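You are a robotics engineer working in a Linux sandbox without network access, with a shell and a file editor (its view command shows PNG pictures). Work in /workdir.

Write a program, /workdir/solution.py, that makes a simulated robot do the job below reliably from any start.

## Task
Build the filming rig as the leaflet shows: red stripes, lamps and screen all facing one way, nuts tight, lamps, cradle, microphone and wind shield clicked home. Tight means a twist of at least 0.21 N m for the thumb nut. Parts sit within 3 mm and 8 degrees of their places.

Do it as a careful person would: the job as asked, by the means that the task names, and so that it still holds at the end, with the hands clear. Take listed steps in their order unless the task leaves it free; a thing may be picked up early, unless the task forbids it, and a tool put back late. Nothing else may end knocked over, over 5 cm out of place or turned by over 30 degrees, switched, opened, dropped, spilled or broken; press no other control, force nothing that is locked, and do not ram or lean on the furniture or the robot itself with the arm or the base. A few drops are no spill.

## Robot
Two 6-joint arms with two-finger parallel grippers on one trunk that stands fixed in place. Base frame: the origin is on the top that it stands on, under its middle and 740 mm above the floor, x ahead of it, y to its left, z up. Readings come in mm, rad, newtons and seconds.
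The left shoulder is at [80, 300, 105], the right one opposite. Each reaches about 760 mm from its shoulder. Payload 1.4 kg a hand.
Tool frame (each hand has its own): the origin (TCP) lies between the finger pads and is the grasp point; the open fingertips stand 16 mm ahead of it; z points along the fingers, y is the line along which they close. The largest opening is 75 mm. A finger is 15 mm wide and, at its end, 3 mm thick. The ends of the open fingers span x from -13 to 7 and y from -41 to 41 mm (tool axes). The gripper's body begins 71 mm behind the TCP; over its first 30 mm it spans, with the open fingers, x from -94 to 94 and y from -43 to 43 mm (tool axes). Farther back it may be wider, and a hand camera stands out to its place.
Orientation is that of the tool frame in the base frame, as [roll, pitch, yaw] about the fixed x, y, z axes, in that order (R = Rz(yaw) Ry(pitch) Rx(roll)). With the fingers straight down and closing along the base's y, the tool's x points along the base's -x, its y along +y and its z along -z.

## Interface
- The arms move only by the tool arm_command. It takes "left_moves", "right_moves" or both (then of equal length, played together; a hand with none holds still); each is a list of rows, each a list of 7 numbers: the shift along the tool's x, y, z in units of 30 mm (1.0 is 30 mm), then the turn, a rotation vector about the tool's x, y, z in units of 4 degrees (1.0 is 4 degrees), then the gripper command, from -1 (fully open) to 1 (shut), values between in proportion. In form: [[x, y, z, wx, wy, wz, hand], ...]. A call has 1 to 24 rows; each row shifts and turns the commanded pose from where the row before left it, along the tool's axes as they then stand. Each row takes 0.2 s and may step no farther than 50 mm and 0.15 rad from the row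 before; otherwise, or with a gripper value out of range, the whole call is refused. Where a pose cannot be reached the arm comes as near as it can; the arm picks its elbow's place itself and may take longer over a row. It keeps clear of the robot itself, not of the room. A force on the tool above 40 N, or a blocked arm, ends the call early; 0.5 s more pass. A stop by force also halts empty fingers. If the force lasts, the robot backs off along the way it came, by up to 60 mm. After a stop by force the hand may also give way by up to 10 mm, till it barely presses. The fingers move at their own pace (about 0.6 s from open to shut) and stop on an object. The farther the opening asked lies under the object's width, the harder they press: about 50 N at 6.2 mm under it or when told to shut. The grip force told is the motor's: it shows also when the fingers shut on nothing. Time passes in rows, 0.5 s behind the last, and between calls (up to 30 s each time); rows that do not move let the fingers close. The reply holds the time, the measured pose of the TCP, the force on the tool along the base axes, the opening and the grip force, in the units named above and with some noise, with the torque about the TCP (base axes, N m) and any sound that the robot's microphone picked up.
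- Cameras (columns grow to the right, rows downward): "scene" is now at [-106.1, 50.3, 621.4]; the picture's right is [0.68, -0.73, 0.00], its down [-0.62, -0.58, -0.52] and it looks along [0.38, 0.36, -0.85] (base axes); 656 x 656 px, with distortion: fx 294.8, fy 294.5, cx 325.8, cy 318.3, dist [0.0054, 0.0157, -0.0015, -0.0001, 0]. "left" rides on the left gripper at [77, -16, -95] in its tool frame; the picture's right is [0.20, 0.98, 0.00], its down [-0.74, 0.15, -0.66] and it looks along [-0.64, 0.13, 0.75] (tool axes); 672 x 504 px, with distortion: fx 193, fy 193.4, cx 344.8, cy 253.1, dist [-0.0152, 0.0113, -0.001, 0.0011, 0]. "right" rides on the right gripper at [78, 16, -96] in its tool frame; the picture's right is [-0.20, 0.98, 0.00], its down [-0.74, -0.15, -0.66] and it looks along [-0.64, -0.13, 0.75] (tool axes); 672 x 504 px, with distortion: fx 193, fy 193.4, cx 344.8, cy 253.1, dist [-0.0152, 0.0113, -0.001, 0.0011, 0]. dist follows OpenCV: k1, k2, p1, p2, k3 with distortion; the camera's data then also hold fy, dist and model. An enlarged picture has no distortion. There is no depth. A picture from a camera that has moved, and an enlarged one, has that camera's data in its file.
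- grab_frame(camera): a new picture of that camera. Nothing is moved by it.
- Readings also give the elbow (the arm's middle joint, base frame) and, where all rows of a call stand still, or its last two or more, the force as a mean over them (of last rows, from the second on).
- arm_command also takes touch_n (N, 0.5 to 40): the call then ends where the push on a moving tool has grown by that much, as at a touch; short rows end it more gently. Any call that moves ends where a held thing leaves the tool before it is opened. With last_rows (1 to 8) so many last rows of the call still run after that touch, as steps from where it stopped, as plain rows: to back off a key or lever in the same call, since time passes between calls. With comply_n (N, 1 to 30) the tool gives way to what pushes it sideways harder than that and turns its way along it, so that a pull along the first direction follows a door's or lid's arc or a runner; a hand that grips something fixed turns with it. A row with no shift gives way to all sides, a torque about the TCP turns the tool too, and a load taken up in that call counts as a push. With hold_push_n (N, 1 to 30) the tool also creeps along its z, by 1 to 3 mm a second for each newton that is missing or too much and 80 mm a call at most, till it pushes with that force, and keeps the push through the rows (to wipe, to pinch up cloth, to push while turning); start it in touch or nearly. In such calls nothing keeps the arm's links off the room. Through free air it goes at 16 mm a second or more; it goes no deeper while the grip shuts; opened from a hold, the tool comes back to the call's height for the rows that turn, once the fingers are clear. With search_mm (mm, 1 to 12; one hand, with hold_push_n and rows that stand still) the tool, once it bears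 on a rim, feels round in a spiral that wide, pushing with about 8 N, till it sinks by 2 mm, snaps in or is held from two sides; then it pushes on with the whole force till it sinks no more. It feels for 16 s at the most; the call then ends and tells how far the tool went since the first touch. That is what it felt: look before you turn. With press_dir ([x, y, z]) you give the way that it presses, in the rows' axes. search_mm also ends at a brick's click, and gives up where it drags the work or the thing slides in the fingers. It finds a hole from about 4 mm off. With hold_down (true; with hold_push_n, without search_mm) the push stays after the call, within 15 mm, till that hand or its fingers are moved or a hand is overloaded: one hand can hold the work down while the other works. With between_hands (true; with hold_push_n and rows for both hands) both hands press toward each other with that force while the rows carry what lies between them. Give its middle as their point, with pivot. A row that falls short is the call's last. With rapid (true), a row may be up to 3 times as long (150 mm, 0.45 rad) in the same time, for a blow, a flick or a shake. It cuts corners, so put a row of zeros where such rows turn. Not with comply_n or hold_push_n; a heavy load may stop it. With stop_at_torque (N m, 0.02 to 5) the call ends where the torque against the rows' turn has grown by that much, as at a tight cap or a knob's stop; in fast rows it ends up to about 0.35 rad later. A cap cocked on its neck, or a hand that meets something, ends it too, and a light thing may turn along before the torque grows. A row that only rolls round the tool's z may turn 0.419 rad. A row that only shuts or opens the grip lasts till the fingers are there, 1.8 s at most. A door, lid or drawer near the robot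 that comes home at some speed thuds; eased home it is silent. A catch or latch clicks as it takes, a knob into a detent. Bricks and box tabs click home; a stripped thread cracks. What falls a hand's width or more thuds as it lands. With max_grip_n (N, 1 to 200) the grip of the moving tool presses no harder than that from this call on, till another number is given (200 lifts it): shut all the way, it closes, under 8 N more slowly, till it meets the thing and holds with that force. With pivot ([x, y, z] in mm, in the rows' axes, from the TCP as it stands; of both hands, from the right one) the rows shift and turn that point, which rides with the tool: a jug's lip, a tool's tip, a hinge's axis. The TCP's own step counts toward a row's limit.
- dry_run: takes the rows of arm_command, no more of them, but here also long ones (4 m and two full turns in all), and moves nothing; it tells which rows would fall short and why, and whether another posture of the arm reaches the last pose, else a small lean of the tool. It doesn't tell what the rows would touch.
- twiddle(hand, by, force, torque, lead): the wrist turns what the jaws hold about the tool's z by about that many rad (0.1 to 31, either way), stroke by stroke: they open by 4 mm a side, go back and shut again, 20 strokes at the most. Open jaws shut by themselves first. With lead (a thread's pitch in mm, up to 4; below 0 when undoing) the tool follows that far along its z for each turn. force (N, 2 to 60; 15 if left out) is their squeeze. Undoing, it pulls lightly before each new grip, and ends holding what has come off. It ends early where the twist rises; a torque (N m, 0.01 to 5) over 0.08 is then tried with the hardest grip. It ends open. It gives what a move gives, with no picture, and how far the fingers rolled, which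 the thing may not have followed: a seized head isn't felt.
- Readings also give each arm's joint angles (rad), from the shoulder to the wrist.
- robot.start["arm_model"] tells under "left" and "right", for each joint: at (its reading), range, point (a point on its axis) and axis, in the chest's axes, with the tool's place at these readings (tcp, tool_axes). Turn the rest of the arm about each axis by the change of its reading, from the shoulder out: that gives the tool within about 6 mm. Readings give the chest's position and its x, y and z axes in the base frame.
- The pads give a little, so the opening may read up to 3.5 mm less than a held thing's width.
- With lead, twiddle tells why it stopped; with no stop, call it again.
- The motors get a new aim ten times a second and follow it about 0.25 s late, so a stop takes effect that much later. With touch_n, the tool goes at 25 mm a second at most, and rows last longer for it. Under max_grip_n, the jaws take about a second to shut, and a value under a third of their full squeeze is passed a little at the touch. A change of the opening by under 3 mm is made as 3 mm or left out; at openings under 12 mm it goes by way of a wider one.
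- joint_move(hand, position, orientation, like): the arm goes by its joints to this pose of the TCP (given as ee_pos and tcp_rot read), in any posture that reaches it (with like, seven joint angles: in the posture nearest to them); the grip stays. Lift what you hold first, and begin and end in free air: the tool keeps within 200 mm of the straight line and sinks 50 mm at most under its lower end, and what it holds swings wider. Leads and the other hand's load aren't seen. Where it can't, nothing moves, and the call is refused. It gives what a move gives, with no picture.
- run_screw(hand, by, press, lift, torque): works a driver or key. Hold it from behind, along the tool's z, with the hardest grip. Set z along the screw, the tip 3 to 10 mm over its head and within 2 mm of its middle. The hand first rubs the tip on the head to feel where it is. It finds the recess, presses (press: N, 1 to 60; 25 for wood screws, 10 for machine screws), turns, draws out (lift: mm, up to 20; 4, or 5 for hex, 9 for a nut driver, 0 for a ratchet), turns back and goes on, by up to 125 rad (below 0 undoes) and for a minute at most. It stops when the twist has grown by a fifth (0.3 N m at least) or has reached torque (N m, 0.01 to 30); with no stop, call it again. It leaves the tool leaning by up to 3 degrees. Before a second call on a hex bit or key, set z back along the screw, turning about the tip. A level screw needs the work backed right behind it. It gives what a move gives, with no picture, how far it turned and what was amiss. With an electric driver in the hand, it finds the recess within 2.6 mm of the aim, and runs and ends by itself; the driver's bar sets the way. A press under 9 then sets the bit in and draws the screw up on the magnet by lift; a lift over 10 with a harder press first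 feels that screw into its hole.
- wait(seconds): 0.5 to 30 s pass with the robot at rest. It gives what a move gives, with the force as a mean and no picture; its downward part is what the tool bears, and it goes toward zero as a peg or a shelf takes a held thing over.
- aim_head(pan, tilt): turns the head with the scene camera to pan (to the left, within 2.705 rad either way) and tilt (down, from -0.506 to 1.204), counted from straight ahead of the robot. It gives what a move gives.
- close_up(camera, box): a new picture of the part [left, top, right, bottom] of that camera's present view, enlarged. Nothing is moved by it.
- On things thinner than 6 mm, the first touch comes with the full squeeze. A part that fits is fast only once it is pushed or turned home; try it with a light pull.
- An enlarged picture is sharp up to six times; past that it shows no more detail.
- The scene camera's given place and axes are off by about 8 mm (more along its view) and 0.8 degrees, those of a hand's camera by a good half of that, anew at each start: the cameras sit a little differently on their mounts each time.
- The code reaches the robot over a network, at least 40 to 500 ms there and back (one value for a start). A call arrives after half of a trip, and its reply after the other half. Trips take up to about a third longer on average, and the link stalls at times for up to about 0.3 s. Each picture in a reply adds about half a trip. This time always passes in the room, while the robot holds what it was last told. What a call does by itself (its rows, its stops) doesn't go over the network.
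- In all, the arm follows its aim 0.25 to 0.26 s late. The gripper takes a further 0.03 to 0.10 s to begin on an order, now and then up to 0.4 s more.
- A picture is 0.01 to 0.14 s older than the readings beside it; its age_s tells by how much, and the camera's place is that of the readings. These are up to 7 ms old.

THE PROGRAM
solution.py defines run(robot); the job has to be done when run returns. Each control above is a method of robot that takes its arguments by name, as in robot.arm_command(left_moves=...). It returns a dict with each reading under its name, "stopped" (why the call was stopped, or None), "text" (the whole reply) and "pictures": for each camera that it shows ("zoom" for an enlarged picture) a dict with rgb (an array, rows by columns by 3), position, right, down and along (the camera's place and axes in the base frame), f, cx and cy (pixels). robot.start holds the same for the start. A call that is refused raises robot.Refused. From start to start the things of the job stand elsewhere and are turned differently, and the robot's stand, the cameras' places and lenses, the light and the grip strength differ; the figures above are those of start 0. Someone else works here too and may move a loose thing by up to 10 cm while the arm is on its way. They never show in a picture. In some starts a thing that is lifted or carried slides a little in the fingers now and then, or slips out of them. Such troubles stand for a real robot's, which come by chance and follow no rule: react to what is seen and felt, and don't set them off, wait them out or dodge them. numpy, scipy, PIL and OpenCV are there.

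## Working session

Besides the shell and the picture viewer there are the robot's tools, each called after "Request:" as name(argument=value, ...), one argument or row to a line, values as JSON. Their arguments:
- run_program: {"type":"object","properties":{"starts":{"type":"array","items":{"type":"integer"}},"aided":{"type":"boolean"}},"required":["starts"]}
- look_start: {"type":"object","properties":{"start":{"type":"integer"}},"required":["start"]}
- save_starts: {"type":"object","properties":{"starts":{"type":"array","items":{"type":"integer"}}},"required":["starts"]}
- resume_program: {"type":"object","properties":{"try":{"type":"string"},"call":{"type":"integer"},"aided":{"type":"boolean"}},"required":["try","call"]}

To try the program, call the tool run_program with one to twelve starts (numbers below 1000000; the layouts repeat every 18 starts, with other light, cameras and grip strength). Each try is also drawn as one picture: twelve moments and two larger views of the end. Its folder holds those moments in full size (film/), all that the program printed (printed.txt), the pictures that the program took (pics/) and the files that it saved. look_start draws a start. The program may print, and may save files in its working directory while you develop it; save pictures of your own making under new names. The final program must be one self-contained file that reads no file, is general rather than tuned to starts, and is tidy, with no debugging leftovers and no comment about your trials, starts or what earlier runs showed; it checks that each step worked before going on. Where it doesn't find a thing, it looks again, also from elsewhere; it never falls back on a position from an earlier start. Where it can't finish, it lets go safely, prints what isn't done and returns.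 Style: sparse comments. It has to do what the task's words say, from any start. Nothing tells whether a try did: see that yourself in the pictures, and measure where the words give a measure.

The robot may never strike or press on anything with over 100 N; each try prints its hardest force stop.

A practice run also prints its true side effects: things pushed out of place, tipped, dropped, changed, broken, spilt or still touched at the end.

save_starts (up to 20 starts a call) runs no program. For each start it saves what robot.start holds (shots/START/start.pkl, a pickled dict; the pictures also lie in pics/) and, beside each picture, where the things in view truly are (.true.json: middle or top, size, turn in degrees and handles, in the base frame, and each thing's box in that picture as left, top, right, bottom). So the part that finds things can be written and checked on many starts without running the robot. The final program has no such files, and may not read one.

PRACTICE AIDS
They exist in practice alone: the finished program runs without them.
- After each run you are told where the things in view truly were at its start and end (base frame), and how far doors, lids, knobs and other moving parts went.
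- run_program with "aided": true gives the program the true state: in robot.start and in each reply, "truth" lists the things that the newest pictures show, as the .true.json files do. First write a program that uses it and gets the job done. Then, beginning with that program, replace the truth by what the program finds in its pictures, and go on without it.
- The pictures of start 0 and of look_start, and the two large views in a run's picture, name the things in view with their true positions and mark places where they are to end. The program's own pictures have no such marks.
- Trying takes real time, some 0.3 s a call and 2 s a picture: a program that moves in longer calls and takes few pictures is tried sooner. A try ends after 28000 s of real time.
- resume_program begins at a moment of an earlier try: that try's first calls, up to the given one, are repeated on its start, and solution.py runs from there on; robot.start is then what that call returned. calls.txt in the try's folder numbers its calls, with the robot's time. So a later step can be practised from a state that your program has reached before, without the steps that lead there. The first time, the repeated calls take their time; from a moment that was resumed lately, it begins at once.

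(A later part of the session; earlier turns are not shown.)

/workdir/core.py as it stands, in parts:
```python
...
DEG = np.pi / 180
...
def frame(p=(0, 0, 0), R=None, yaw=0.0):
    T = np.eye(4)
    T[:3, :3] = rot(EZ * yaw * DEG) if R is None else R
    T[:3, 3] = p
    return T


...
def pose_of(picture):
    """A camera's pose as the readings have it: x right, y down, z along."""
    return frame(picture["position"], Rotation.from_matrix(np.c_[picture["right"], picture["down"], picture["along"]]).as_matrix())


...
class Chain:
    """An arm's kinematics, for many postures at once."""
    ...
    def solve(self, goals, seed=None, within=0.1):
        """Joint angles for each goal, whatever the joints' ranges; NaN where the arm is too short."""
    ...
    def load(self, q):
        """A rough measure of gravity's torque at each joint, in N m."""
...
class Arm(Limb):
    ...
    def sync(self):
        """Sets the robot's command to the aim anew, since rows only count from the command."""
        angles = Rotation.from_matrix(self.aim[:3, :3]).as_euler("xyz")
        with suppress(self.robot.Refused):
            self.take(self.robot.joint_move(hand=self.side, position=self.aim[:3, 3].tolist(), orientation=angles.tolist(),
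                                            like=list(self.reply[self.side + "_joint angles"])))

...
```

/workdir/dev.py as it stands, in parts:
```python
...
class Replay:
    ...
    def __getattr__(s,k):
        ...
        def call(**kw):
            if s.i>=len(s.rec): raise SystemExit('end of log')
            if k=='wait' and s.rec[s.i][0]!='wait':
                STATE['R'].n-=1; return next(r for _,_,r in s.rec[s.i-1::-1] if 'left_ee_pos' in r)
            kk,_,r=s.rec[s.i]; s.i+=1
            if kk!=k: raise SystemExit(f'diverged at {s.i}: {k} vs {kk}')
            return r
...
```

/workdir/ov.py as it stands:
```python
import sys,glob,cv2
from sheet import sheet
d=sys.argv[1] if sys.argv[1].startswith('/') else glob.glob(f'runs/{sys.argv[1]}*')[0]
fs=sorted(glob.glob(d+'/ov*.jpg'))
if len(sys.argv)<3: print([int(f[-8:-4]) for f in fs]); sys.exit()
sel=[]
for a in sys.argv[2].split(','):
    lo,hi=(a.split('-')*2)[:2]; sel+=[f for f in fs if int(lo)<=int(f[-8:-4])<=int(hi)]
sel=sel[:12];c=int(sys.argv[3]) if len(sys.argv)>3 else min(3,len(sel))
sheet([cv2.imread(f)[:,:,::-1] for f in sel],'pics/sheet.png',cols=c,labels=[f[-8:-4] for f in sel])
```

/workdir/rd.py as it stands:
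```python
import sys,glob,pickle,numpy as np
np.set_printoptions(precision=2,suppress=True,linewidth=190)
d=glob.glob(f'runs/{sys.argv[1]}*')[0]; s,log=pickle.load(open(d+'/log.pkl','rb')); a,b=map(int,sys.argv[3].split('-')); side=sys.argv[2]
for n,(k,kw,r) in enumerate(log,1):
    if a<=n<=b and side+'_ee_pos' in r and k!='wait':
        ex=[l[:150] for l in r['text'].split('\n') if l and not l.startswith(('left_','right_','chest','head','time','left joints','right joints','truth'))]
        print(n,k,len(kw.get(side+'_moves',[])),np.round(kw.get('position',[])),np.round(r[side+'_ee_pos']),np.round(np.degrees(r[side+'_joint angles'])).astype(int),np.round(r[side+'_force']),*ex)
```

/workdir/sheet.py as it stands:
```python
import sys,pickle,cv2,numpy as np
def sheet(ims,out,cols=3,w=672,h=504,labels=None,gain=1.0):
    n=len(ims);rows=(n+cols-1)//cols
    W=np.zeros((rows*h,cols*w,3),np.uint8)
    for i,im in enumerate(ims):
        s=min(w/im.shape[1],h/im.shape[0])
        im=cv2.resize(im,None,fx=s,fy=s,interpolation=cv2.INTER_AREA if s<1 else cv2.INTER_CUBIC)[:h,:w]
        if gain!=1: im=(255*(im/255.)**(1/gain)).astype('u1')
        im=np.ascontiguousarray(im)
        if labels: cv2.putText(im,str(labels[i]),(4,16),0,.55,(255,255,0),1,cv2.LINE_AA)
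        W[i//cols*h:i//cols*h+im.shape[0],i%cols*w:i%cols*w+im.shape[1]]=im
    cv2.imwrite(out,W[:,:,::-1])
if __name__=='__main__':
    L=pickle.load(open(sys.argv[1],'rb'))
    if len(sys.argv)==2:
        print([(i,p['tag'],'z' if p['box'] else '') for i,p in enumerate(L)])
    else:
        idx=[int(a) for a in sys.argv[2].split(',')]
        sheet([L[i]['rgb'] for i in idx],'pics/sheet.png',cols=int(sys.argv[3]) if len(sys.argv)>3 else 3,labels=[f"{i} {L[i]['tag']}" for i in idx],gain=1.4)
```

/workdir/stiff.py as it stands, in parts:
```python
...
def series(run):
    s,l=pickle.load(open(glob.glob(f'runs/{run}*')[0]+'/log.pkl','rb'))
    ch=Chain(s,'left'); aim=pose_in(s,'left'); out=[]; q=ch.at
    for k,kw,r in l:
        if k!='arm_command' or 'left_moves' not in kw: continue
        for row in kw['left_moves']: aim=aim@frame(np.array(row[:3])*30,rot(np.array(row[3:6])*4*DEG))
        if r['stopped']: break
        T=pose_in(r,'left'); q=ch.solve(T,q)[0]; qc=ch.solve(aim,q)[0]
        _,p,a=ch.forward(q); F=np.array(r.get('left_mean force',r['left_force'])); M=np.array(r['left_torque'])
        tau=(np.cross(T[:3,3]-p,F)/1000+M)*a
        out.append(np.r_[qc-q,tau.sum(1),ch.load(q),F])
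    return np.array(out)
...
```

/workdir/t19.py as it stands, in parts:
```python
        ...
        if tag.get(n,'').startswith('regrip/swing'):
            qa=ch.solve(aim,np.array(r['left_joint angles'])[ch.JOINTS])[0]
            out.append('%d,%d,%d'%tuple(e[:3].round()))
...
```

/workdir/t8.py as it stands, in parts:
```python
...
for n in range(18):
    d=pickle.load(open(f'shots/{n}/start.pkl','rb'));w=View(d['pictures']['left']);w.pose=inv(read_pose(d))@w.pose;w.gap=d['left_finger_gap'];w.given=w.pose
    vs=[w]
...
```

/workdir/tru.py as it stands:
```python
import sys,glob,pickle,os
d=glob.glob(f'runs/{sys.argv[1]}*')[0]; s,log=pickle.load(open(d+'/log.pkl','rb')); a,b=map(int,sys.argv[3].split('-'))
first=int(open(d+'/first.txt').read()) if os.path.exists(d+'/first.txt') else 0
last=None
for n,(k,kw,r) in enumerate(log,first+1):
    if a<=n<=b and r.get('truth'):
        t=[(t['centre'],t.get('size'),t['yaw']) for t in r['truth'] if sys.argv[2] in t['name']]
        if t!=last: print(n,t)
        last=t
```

View /workdir/pics/sheet.png

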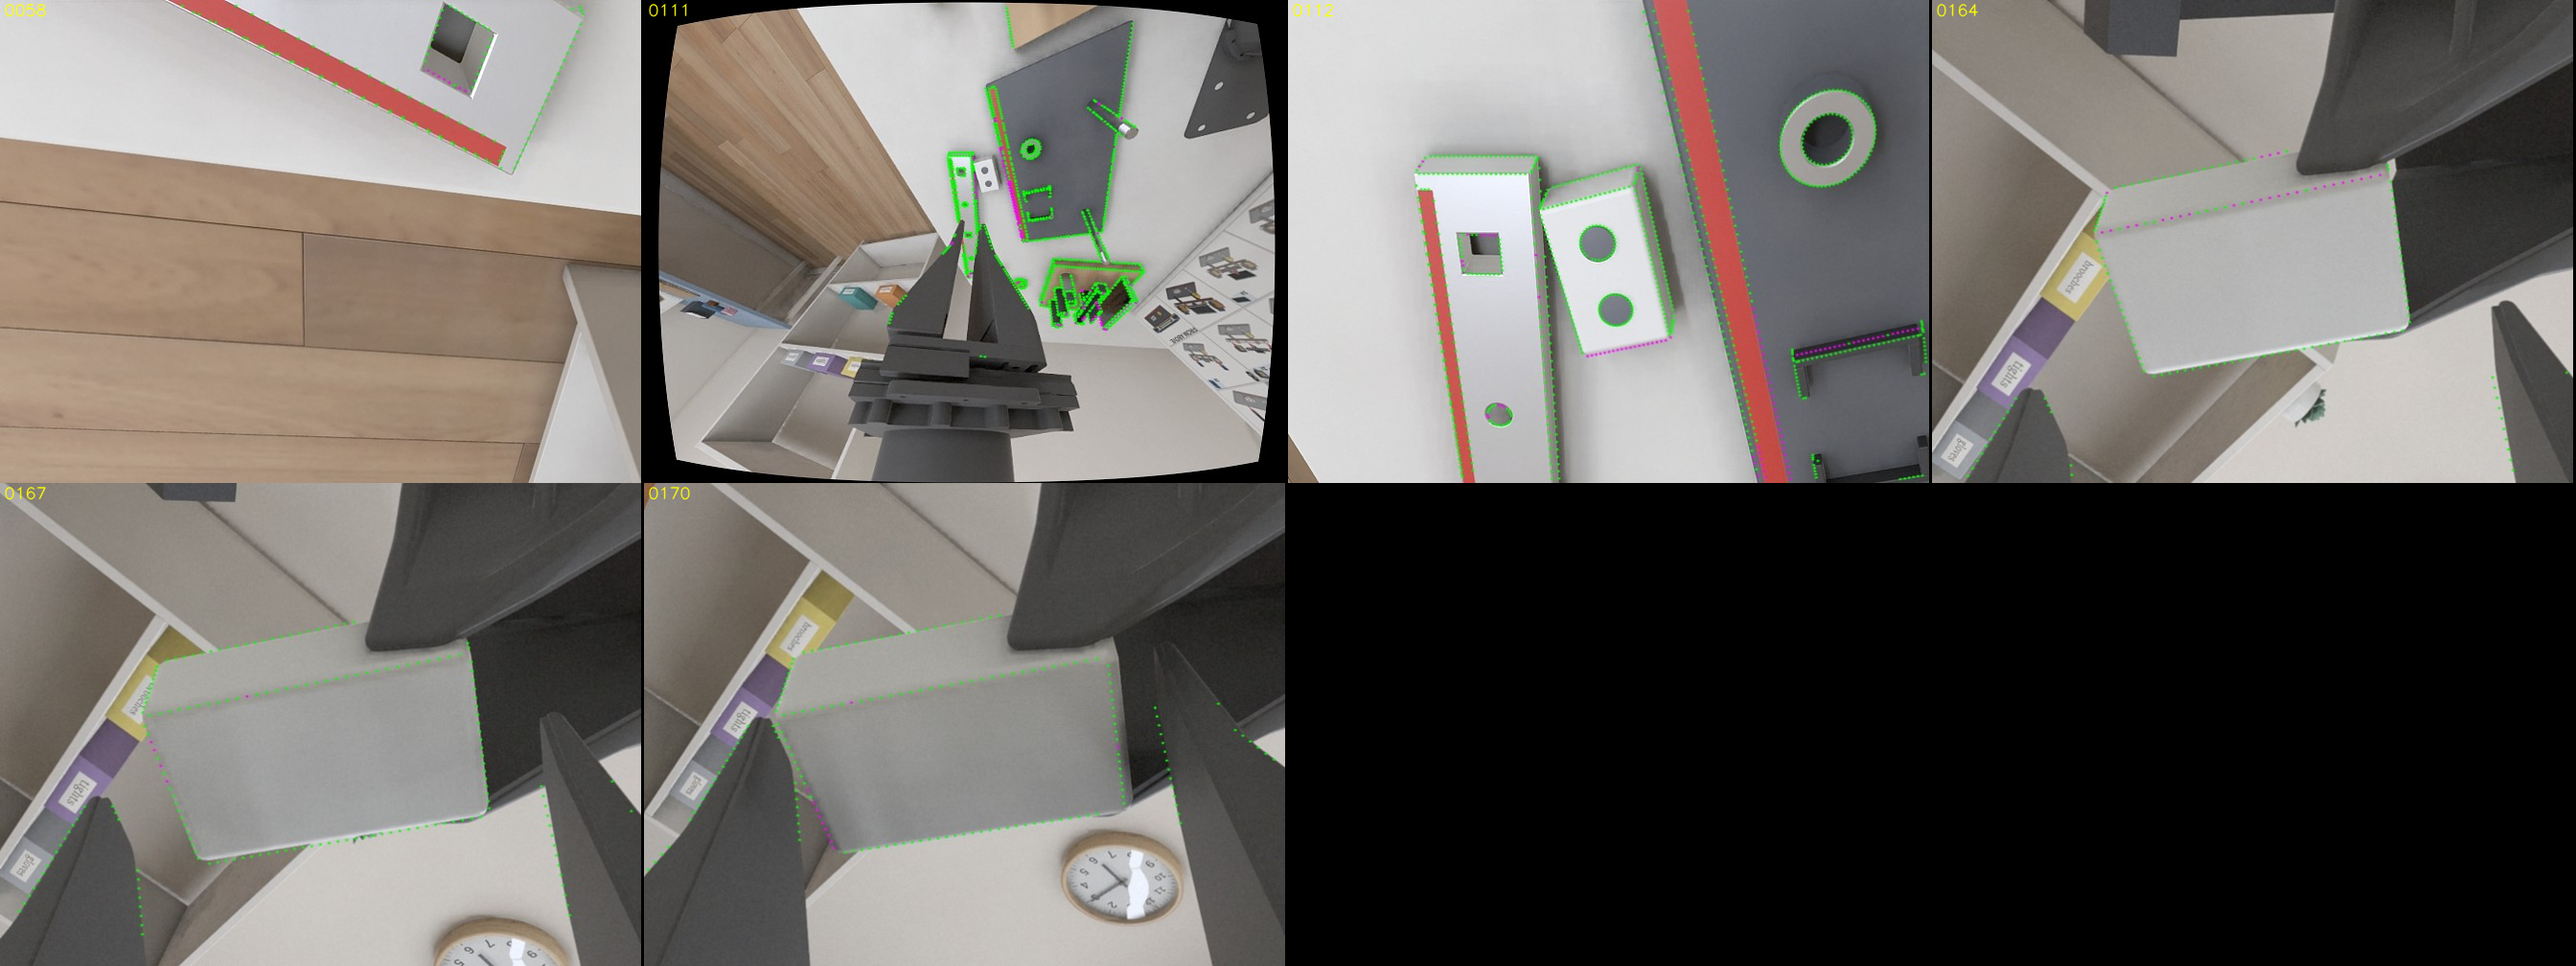

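```bash
cd /workdir; python tru.py 029_start66 bar 415-496 | cut -c1-100 | head -30; awk '/\[423\]/{f=1} f' runs/029_start66/dev.txt | cut -c1-170 | grep -v "fit " | head -50;  python tru.py 029_start69 bar 360-670 | cut -c1-100 | head -30; awk '/\[372\]/{f=1} f' runs/029_start69/dev.txt | cut -c1-120 | grep -v "fit \|look_from\|agreement" | head -40
```

```text
415 [([421.0, 296.0, 16.0], [320.0, 36.0, 14.0], 94.0)]
417 [([421.0, 296.0, 22.0], [320.0, 36.0, 14.0], 94.0)]
421 [([342.0, 283.0, 18.0], [320.0, 36.0, 14.0], 91.0)]
461 [([341.0, 283.0, 18.0], [320.0, 36.0, 14.0], 91.0)]
462 [([340.0, 279.0, 21.0], [320.0, 36.0, 14.0], 91.0)]
463 [([340.0, 278.0, 21.0], [320.0, 36.0, 14.0], 91.0)]
464 [([336.0, 273.0, 26.0], [320.0, 36.0, 14.0], 91.0)]
468 [([314.0, 19.0, 206.0], [320.0, 36.0, 14.0], 34.0)]
471 [([314.0, 18.0, 203.0], [320.0, 36.0, 14.0], 34.0)]
472 [([314.0, 18.0, 204.0], [320.0, 36.0, 14.0], 34.0)]
474 [([315.0, 18.0, 204.0], [320.0, 36.0, 14.0], 34.0)]
476 [([315.0, 17.0, 204.0], [320.0, 36.0, 14.0], 34.0)]
477 [([314.0, 16.0, 201.0], [320.0, 36.0, 14.0], 34.0)]
479 [([314.0, 17.0, 202.0], [320.0, 36.0, 14.0], 33.0)]
480 [([313.0, 18.0, 201.0], [320.0, 36.0, 14.0], 34.0)]
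482 [([314.0, 18.0, 201.0], [320.0, 36.0, 14.0], 34.0)]
483 [([327.0, -37.0, 30.0], [320.0, 36.0, 14.0], 59.0)]
486 [([340.0, -26.0, 22.0], [320.0, 36.0, 14.0], 59.0)]
488 [([343.0, -23.0, 19.0], [320.0, 36.0, 14.0], 59.0)]
489 [([343.0, -23.0, 18.0], [320.0, 36.0, 14.0], 59.0)]
  [423] t650 approach/travel2/travel at [235. 292. 173.] F [-1.  1.  0.] gap 0.0 44.4 OFF [49.  -9.9 61.1] [-0.1 -4.7  0.9]
Trouble with the bar: it has slipped out.
== [423] t=650 bar trouble
  [424] t651 recover2/recover/grip at [235. 292. 173.] F [-1. -1.  1.] gap 12.1 0.0
  [426] t656 look_from_above/travel2/travel at [186. 294. 204.] F [0. 0. 0.] gap 12.1 0.1
  [430] t679 look_from_above/travel2/travel at [293. 317. 203.] F [-0. -0. -2.] gap 12.1 0.0
   [433] agreement bar 0.70
  [435] t698 look_from_above/travel2/travel at [296. 254. 207.] F [-1.  1. -2.] gap 12.1 0.1
   [438] agreement bar 0.70
  [440] t713 make_way/travel2/travel at [239. 597. 182.] F [-1. -2. -1.] gap 12.1 0.2
  [444] t723 approach/travel2/travel at [333. 243. 110.] F [1. 0. 0.] gap 30.1 0.1
  [448] t728 approach/travel2/travel at [331. 246.  67.] F [-4. -6. -2.] gap 30.1 0.0
  [451] t731 pick/move/follow at [331. 245.  59.] F [1. 2. 0.] gap 30.1 0.1
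   [453] agreement bar 0.19
   [453] agreement bar 0.65
  [454] t734 seize/move/follow at [331. 247.  32.] F [1. 1. 1.] gap 30.1 0.0
   [456] agreement bar 0.48
   [456] agreement bar 0.68
  [457] t737 settle/move/follow at [332. 248.  30.] F [ 0.  0. -0.] gap 30.1 0.0
  [459] t739 settle/move/follow at [330. 246.  24.] F [2. 3. 1.] gap 30.1 0.1
  [461] t742 pick/seize/grip at [330. 246.  24.] F [-1. -2.  0.] gap 13.9 57.9
  [462] t743 rise/move/follow at [329. 242.  29.] F [-0. -1. -3.] gap 13.9 57.8 OFF [ 47.1 -23.4 -70. ] [  0.8 -88.8   1.5]
  [464] t745 rise/move/follow at [326. 237.  34.] F [-3. -4. -4.] gap 13.9 58.3 OFF [ 48.3 -28.4 -65.9] [ -0.3 -87.9   2.6]
  [468] t753 hand_over/travel2/travel at [275.  -3. 200.] F [ 1.  2. -2.] gap 13.9 58.1
Trouble with the bar: something is in the hand's way.
== [469] t=754 bar trouble
  [471] t757 hand_over/travel2/travel at [276.  -4. 199.] F [ 3.  2. -3.] gap 13.9 58.5
Trouble with the bar: something is in the hand's way.
== [472] t=758 bar trouble
  [474] t761 hand_over/travel2/travel at [276.  -4. 198.] F [-1. -1. -4.] gap 13.9 57.9
Trouble with the bar: something is in the hand's way.
== [475] t=762 bar trouble
  [477] t765 hand_over/travel2/travel at [275.  -5. 197.] F [-1. -1. -7.] gap 13.9 58.2
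Trouble with the bar: something is in the hand's way.
== [478] t=766 bar trouble
  [480] t770 hand_over/travel2/travel at [276.  -4. 196.] F [-0.  0. -4.] gap 13.9 57.7
Trouble with the bar: something is in the hand's way.
FAILED 5 the bar cannot be set in 481
== [481] t=771 5 bar failed
== [481] t=771 bar trouble
  [483] t776 put_down/travel2/travel at [300. -66.  44.] F [-2. -1. -4.] gap 13.9 57.7
  [486] t779 settle/move/follow at [313. -57.  34.] F [ 2.  1. -3.] gap 13.9 58.0
  [488] t781 put_down/move/follow at [315. -54.  30.] F [ 0. -0. -1.] gap 13.9 58.4
  [489] t782 put_down/let_go/grip at [316. -53.  31.] F [-0. -0.  0.] gap 23.8 0.1
  [490] t785 draw_back/move/follow at [290. -97.  78.] F [ 0.  0. -2.] gap 23.8 0.0
  [492] t791 park/travel2/travel at [ 410. -299.  151.] F [-4.  2. -2.] gap 23.8 0.0
  [495] t797 park/travel2/travel at [411. 304. 151.] F [ 2. -0.  2.] gap 12.1 0.1
errors [0.   0.12 0.08 2.03 1.76 1.21] [0.   0.05 0.09 0.6  1.16 0.  ] [-0.   -0.   -2.04 -0.05 -0.96 -0.  ] [ 81.37 -16.93 -98.45]
errors [ 0.39  0.34 -0.2  -0.52 -0.94 -0.56] [ 0.    0.05  0.04 -0.16  1.23 -0.  ] [-7.59 -2.23 -1.78 -0.11 -1.24  0.  ] [  83.32   16.63 -100.58]
   base (array([0., 0., 0.]), -0.0)
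360 [([415.0, 282.0, 15.0], [320.0, 36.0, 14.0], 82.0)]
362 [([414.0, 283.0, 21.0], [320.0, 36.0, 14.0], 81.0)]
363 [([414.0, 283.0, 22.0], [320.0, 36.0, 14.0], 81.0)]
366 [([379.0, 306.0, 7.0], [320.0, 36.0, 14.0], 78.0)]
  [372] t591 approach/travel2/travel at [294. 345. 159.] F [ 0. -0. -1.] gap 0.0 45.1 OFF [95.2  9.2 49.8] [-0.6 -2.2 -4
Trouble with the bar: it has slipped out.
== [372] t=591 bar trouble
  [373] t592 recover2/recover/grip at [294. 345. 159.] F [-0. -0. -1.] gap 11.9 0.1 stops so far: 1, the hardest at 40 N
   [381] find nut True [411. 450.   0.] 4 0.1s
   [402] find nut True [413. 500.  -0.] -1 0.2s
  [549] t1151 approach/travel2/travel at [371. 346.  76.] F [2. 1. 0.] gap 51.8 0.1 stops so far: 1, the hardest at 40 N
  [552] t1154 pick/move/follow at [368. 343.  70.] F [-0. -0.  1.] gap 51.8 0.1 stops so far: 1, the hardest at 40 N
  [654] t1478 make_way/travel2/travel at [239. 598. 181.] F [ 0. -1. -0.] gap 51.8 0.0 stops so far: 1, the hardest at 4
  [659] t1488 approach/travel2/travel at [389. 201. 382.] F [-3. -5. -5.] gap 29.9 0.0 stops so far: 1, the hardest at 4
  [660] t1492 approach/travel2/travel at [356. 175. 192.] F [-1. -2. -0.] gap 29.9 0.1 stops so far: 1, the hardest at 4
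  [663] t1499 approach/travel2/travel at [176. 326. 226.] F [-0. -0.  0.] gap 29.9 0.0 right hand out of reach, approach
Trouble with the bar: something is in the hand's way.
== [664] t=1500 bar trouble
  [666] t1504 approach/travel2/travel at [177. 327. 191.] F [1. 3. 2.] gap 29.9 0.1 right hand out of reach, approached 
  [669] t1509 approach/travel2/travel at [175. 328.  90.] F [-1. -4. -0.] gap 29.9 0.1 stops so far: 1, the hardest at 4
  [672] t1512 pick/move/follow at [175. 326.  75.] F [ 1. -0.  1.] gap 29.9 0.1 stops so far: 1, the hardest at 40 N
  [676] t1519 approach/travel2/travel at [172. 329. 119.] F [-0. -8. -2.] gap 29.9 0.0 right hand out of reach, approach
  [680] t1523 approach/travel2/travel at [173. 328.  87.] F [-1. -7. -1.] gap 29.9 0.0 stops so far: 1, the hardest at 4
  [683] t1526 pick/move/follow at [172. 329.  77.] F [-1. -3.  0.] gap 29.9 0.1 stops so far: 1, the hardest at 40 N
  [687] t1532 make_way/travel2/travel at [172. 329.  93.] F [ 0.  6. -0.] gap 29.9 0.1 right hand out of reach, approach
   [688] SOUND heard pop
  [689] t1541 make_way/travel2/travel at [ 411. -296.  168.] F [ 1.  0. -0.] gap 31.0 0.1 stops so far: 1, the hardest a
   [694] find base True [366. 141.   0.] 7 0.9s
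   [698] find nut True [401. 457.  -0.] 1 0.1s
  [707] t1601 approach/travel2/travel at [488. 324.  95.] F [0. 0. 0.] gap 51.8 0.1 stops so far: 1, the hardest at 40 N
Trouble with the bar: something is in the hand's way.
== [743] t=1706 bar trouble
Trouble with the bar: something is in the hand's way.
== [747] t=1713 bar trouble
  [801] t1870 approach/travel2/travel at [420. 342.  75.] F [0. 1. 2.] gap 51.8 0.1 stops so far: 1, the hardest at 40 N
  [804] t1873 pick/move/follow at [418. 341.  58.] F [ 1. -1.  1.] gap 51.8 0.1 stops so far: 1, the hardest at 40 N
  [807] t1877 seize/move/follow at [418. 341.  32.] F [0. 0. 0.] gap 51.8 0.1 stops so far: 1, the hardest at 40 N
  [810] t1879 settle/move/follow at [418. 341.  25.] F [ 2. -0.  0.] gap 51.8 0.0 stops so far: 1, the hardest at 40 N
  [812] t1881 settle/move/follow at [418. 341.  25.] F [ 1. -0.  1.] gap 51.8 0.0 stops so far: 1, the hardest at 40 N
  [814] t1884 pick/seize/grip at [423. 342.  26.] F [1. 0. 0.] gap 35.6 57.7 stops so far: 1, the hardest at 40 N
  [815] t1886 rise/move/follow at [423. 342.  35.] F [ 0.  1. -5.] gap 35.6 57.3 stops so far: 1, the hardest at 40 N
  [817] t1888 rise/move/follow at [423. 342.  39.] F [-2. -0. -5.] gap 35.6 57.4 stops so far: 1, the hardest at 40 N
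  [821] t1893 hand_over/travel2/travel at [419. 343.  56.] F [-1. -1. -6.] gap 35.6 56.6 stops so far: 1, the hardest at
  [823] t1899 hand_over/travel2/travel at [334.  37. 306.] F [ 1. -0. -4.] gap 35.6 57.1 stops so far: 1, the hardest at
```

```bash
cd /workdir; python rd.py 029_start66 right 461-483; ls runs/029_start66/film; python - <<'E'
import cv2,glob,numpy as np
f=sorted(glob.glob('/workdir/runs/029_start66/film/*'));print([x[-22:] for x in f])
E
```

```text
461 arm_command 1 [] [342. 245.  30.] [ 58  58   0  49  34  67 -23] [-1. -2.  0.]
462 arm_command 2 [] [341. 241.  34.] [ 58  58   0  47  37  67 -23] [-0. -1. -3.]
464 arm_command 2 [] [338. 236.  40.] [ 58  58   0  45  41  67 -23] [-3. -4. -4.]
467 joint_move 0 [342. 243.  57.] [339. 236.  39.] [ 58  58   0  45  41  67 -23] [-5. -6. -4.]
468 arm_command 18 [] [289.  -6. 198.] [ 47 -23   0 132   3  85  25] [ 1.  2. -2.]
470 joint_move 0 [298.   2. 238.] [290.  -7. 198.] [ 47 -23   0 132   3  85  25] [-0. -0. -4.]
471 arm_command 3 [] [290.  -7. 196.] [ 47 -23   0 132   3  85  25] [ 3.  2. -3.]
473 joint_move 0 [298.   2. 238.] [290.  -7. 196.] [ 47 -23   0 133   3  85  25] [-0. -0. -5.]
474 arm_command 3 [] [290.  -7. 196.] [ 47 -23   0 133   3  85  25] [-1. -1. -4.]
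476 joint_move 0 [298.   2. 238.] [290.  -7. 197.] [ 47 -23   0 133   3  85  25] [-0. -0. -4.]
477 arm_command 3 [] [289.  -8. 195.] [ 47 -23   0 133   4  85  25] [-1. -1. -7.]
479 joint_move 0 [298.   2. 238.] [289.  -7. 195.] [ 47 -23   0 133   4  85  25] [ 1. -2. -3.]
480 arm_command 3 [] [290.  -7. 194.] [ 47 -23   0 132   4  85  25] [-0.  0. -4.]
482 joint_move 0 [298.   2. 238.] [290.  -7. 195.] [ 47 -23   0 132   4  85  25] [ 0.  0. -4.]
483 arm_command 14 [] [310. -69.  42.] [ 37  -5   0 135  11  74 -15] [-2. -1. -4.]
00_0s.png
01_39s.png
02_83s.png
03_109s.png
04_145s.png
05_187s.png
06_261s.png
07_330s.png
08_407s.png
09_506s.png
10_713s.png
11_798s.png
['start66/film/00_0s.png', 'tart66/film/01_39s.png', 'tart66/film/02_83s.png', 'art66/film/03_109s.png', 'art66/film/04_145s.png', 'art66/film/05_187s.png', 'art66/film/06_261s.png', 'art66/film/07_330s.png', 'art66/film/08_407s.png', 'art66/film/09_506s.png', 'art66/film/10_713s.png', 'art66/film/11_798s.png']
```

```bash
cd /workdir; python ov.py 029_start69 376-410 4; awk '/\[372\]/{f=1} f' runs/029_start69/dev.txt | cut -c1-100 | grep  "agreement\|find\|look_from" | head -50
```

```text
  [375] t598 look_from_above/travel2/travel at [244. 316. 204.] F [ 0.  1. -1.] gap 11.9 0.1 stops s
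  [379] t621 look_from_above/travel2/travel at [335. 337. 205.] F [-2. -0. -2.] gap 11.9 0.1 stops s
   [381] find nut True [411. 450.   0.] 4 0.1s
   [382] agreement bar 0.92
  [384] t640 look_from_above/travel2/travel at [344. 274. 208.] F [ 0. -0. -1.] gap 11.9 0.0 stops s
   [387] agreement bar 0.85
  [390] t659 look_from_above/travel2/travel at [376. 360. 205.] F [ 0. -1. -1.] gap 11.9 0.1 stops s
   [393] agreement bar 0.86
  [395] t672 look_from_above/travel2/travel at [454. 180. 207.] F [-4.  2. -3.] gap 11.9 0.0 stops s
   [398] agreement bar 0.71
  [400] t691 look_from_above/travel2/travel at [438. 114. 202.] F [ 1. -2.  1.] gap 11.9 0.1 stops s
   [402] find nut True [413. 500.  -0.] -1 0.2s
   [403] agreement bar 0.45
  [406] t707 look_from_above/travel2/travel at [501. 185. 206.] F [ 5. -1.  2.] gap 11.9 0.1 stops s
   [409] agreement bar 0.71
  [411] t719 look_from_above/travel2/travel at [253. 344. 206.] F [ 1. -0. -0.] gap 11.9 0.0 stops s
   [414] agreement bar 0.52
  [416] t738 look_from_above/travel2/travel at [291. 312. 207.] F [2. 0. 2.] gap 11.9 0.1 stops so f
  [420] t763 look_from_above/travel2/travel at [325. 312. 204.] F [-1.  0. -2.] gap 11.9 0.0 stops s
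   [423] agreement bar 0.92
  [425] t783 look_from_above/travel2/travel at [328. 248. 207.] F [-1.  0.  0.] gap 11.9 0.1 stops s
   [428] agreement bar 0.88
  [431] t798 look_from_above/travel2/travel at [368. 329. 206.] F [-1.  0. -1.] gap 11.9 0.0 stops s
   [434] agreement bar 0.85
  [436] t812 look_from_above/travel2/travel at [455. 363. 206.] F [-1. -0. -0.] gap 11.9 0.0 stops s
   [439] agreement bar 0.60
  [441] t829 look_from_above/travel2/travel at [468. 303. 206.] F [ 4. -0.  2.] gap 11.9 0.0 stops s
   [444] agreement bar 0.41
  [447] t844 look_from_above/travel2/travel at [495. 390. 205.] F [-1. -0. -0.] gap 11.9 0.1 stops s
   [450] agreement bar 0.49
  [452] t853 look_from_above/travel2/travel at [280. 268. 208.] F [ 0. -0.  0.] gap 11.9 0.1 stops s
  [456] t861 look_from_above/travel2/travel at [266. 207. 207.] F [0. 0. 1.] gap 11.9 0.0 stops so f
   [459] agreement bar 0.48
  [461] t879 look_from_above/travel2/travel at [292. 296. 205.] F [ 0. -0.  2.] gap 11.9 0.0 stops s
  [465] t900 look_from_above/travel2/travel at [177. 403. 206.] F [1. 1. 1.] gap 11.9 0.1 stops so f
   [468] agreement bar 0.61
  [471] t922 look_from_above/travel2/travel at [196. 305. 203.] F [ 1.  1. -1.] gap 11.9 0.1 stops s
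   [474] agreement bar 0.42
  [477] t936 look_from_above/travel2/travel at [168. 402. 204.] F [ 0.  2. -1.] gap 11.9 0.0 stops s
  [482] t944 look_from_above/travel2/travel at [210. 302. 204.] F [-1. -1. -1.] gap 11.9 0.0 stops s
   [485] agreement bar 0.56
  [487] t962 look_from_above/travel2/travel at [357. 299. 204.] F [-2.  0. -2.] gap 11.9 0.1 stops s
  [491] t983 look_from_above/travel2/travel at [259. 261. 205.] F [-0.  0.  0.] gap 11.9 0.1 stops s
  [495] t991 look_from_above/travel2/travel at [240. 198. 205.] F [-2. -0. -3.] gap 11.9 0.1 stops s
   [498] agreement bar 0.63
  [501] t1009 look_from_above/travel2/travel at [301. 267. 205.] F [ 1. -1.  1.] gap 11.9 0.1 stops 
   [504] agreement bar 0.54
  [507] t1026 look_from_above/travel2/travel at [277. 170. 206.] F [0. 0. 1.] gap 11.9 0.0 stops so 
   [510] agreement bar 0.43
  [513] t1039 look_from_above/travel2/travel at [320. 205. 205.] F [ 2. -1.  1.] gap 11.9 0.1 stops 
```

View /workdir/pics/sheet.png

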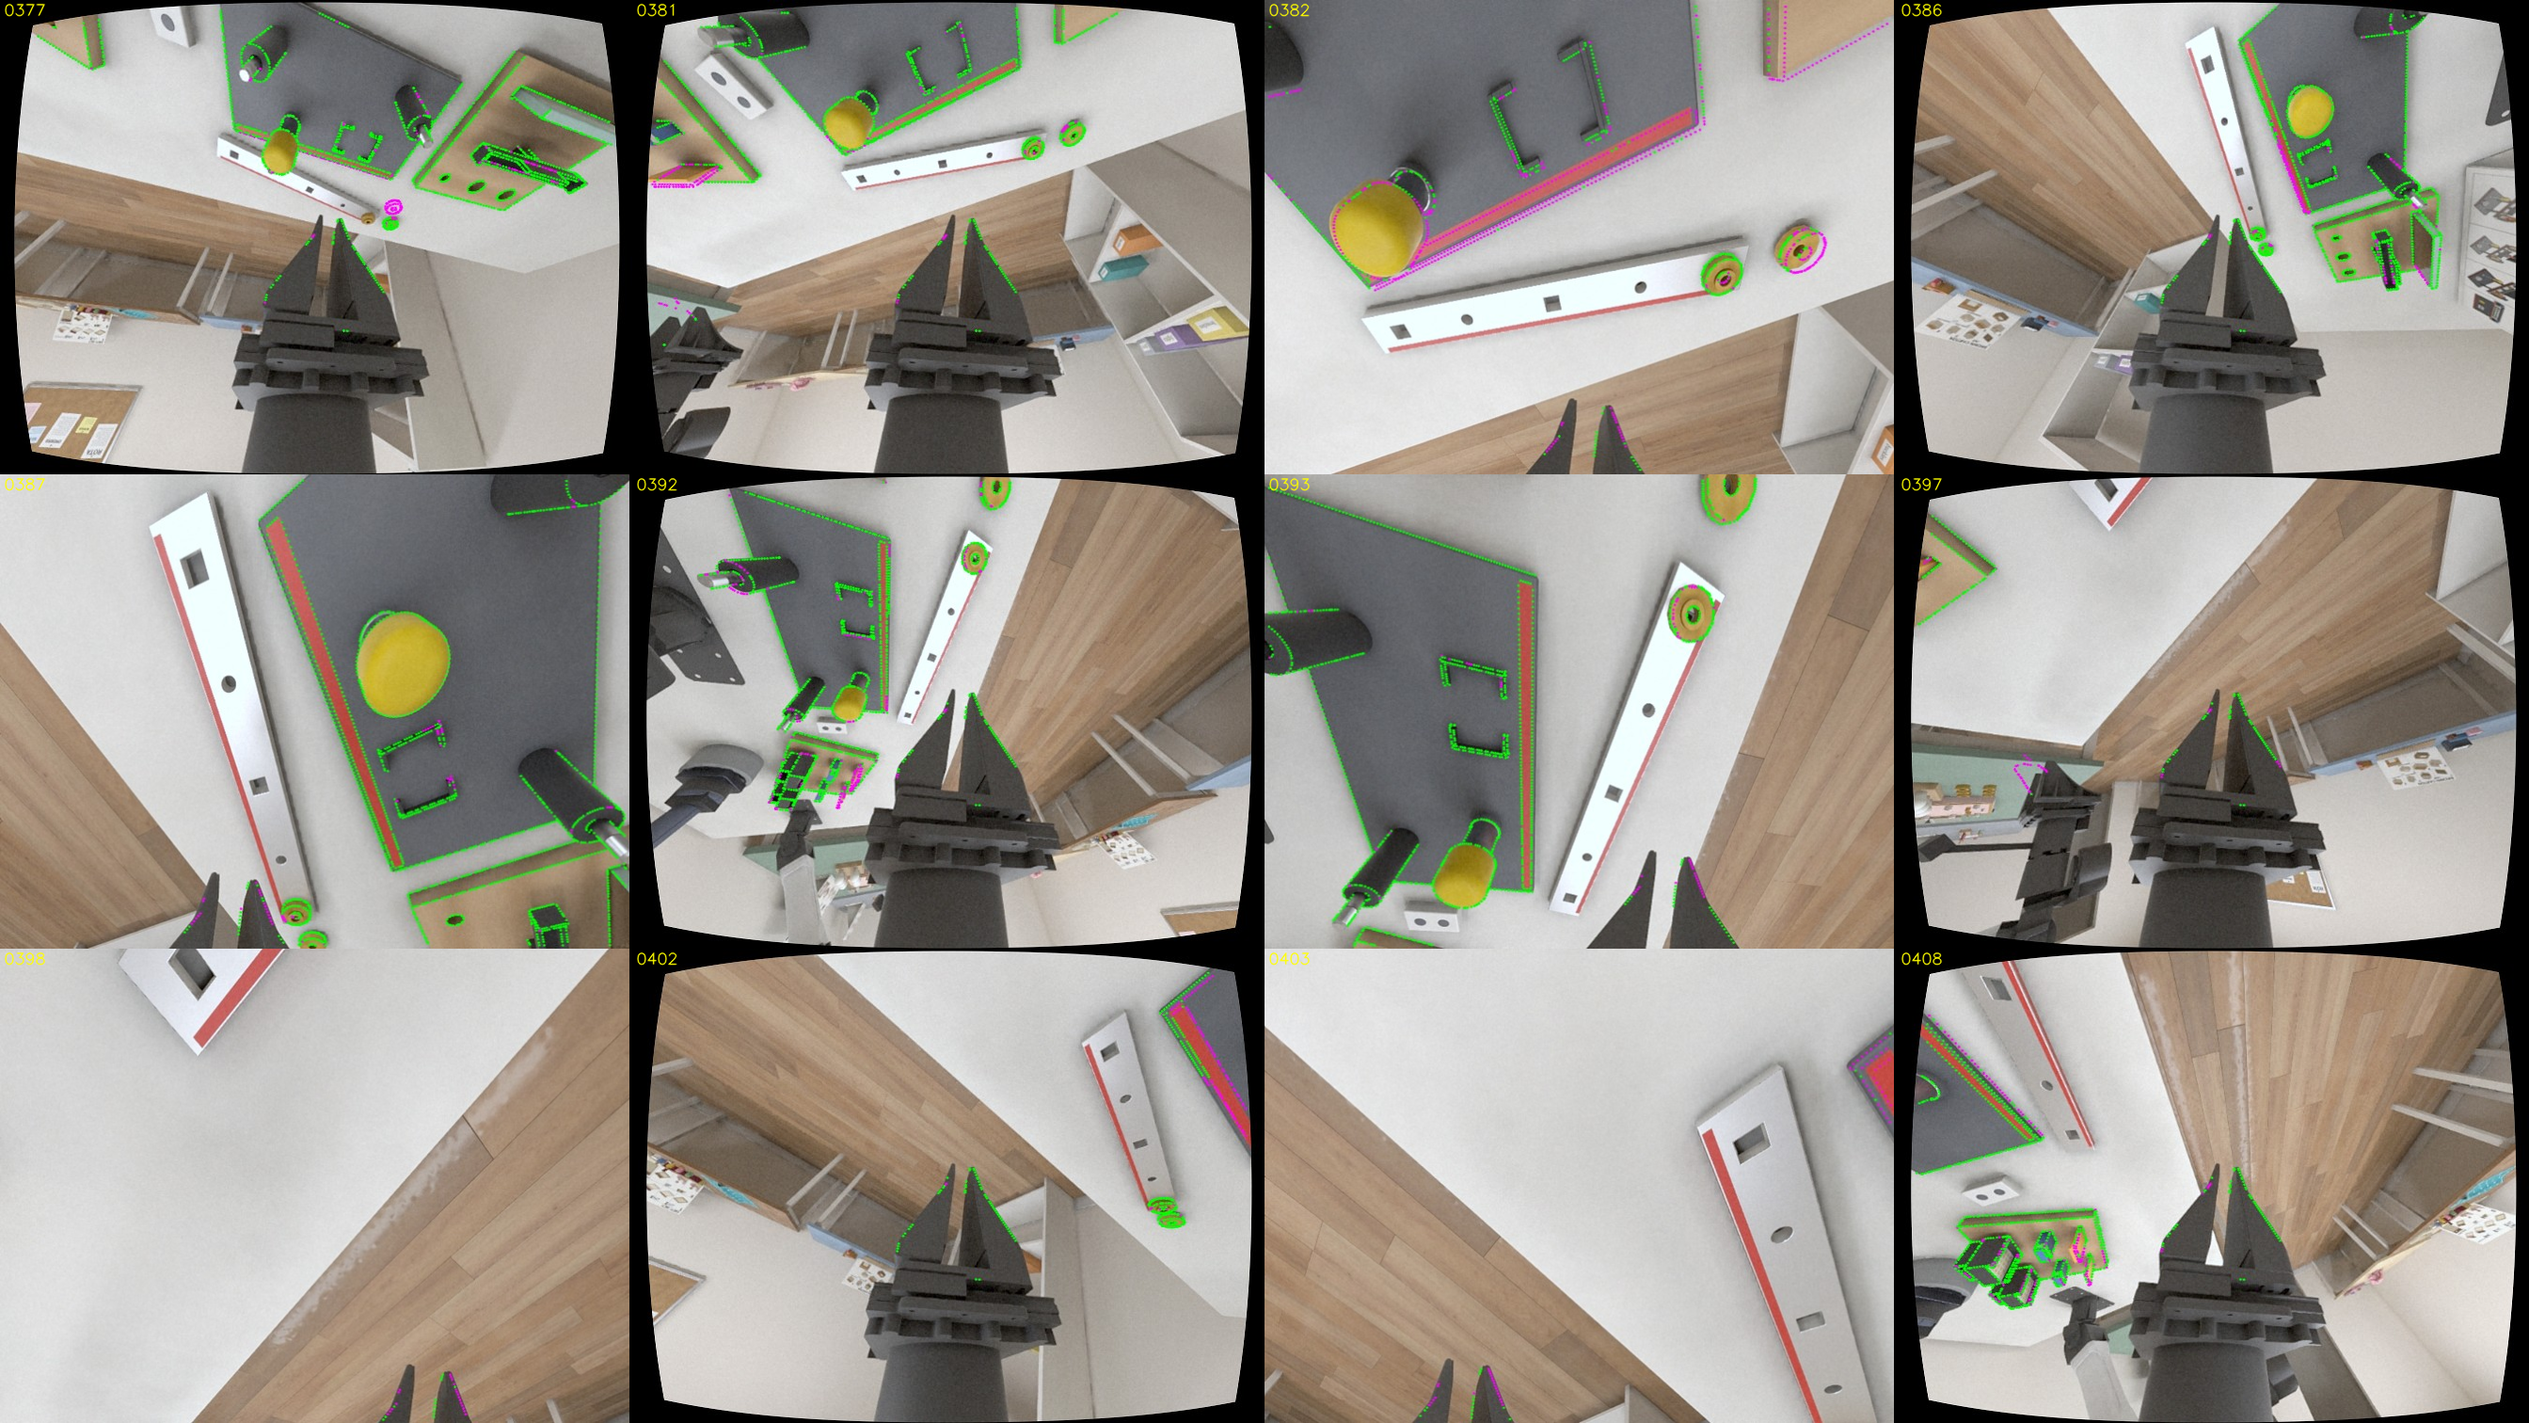

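```bash
cd /workdir; python - <<'E'
from core import *
import pickle,glob
np.set_printoptions(precision=1,suppress=True,linewidth=190)
s,log=pickle.load(open('/workdir/runs/029_start66/log.pkl','rb'))
c=Chain(s,'right')
for n in (467,470,482):
    k,kw,r=log[n-1]; T=frame(kw['position'],Rotation.from_euler('xyz',kw['orientation']).as_matrix()); j=np.array(r['right_joint angles'])[c.JOINTS]
    print(n,c.solve(T,j)[0]/DEG,j/DEG,r['right_torque'],r['right_force'],r['text'][:100].replace('\n',' '))
s,log=pickle.load(open('/workdir/runs/028_start48/log.pkl','rb'))
c=Chain(s,'left')
for n,(k,kw,r) in enumerate(log[:420],1):
  if k=='joint_move' and 35<r['left_finger_gap']<36.5 and r['left_grasp_force']>10:
    T=frame(kw['position'],Rotation.from_euler('xyz',kw['orientation']).as_matrix()); j=np.array(r['left_joint angles'])[c.JOINTS]
    print(n,c.solve(T,j)[0]/DEG,j/DEG,r['left_torque'],r['left_force'],T[:3,3],r['left_ee_pos'])
E
python ov.py 029_start66 453-466 4
```

```text
467 [ 57.9  57.6  42.2  41.1  66.6 -23.5] [ 57.8  57.9  44.5  41.2  66.8 -23.5] [0.02, -0.01, 0.01] [-4.7, -6.4, -3.9] time_s: 748.6 left_ee_pos: [251.8, 605.3, 189.3] left_tcp_rot: [-3.133, 0.399, -2.115] left_force: [
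470 [ 46.6 -24.8 131.1  -2.6  84.4  25.4] [ 46.7 -23.4 132.2   3.5  84.8  25. ] [-0.12, 0.13, 0.0] [-0.2, -0.3, -4.5] time_s: 755.7 left_ee_pos: [251.8, 605.5, 189.3] left_tcp_rot: [-3.133, 0.399, -2.115] left_force: [
482 [ 46.6 -24.7 131.1  -2.5  84.4  25.4] [ 46.6 -23.2 132.4   3.7  84.6  25.2] [-0.1, 0.14, -0.08] [0.0, 0.5, -3.9] time_s: 772.1 left_ee_pos: [252.0, 605.8, 189.2] left_tcp_rot: [-3.133, 0.399, -2.115] left_force: [
284 [  8.   18.3 101.3  58.6  87.9 -78.3] [  7.8  19.3 102.   58.1  87.8 -78.4] [0.01, 0.01, 0.02] [2.8, -0.4, -4.7] [405.6 288.7  44.5] [403.7, 289.8, 36.7]
```

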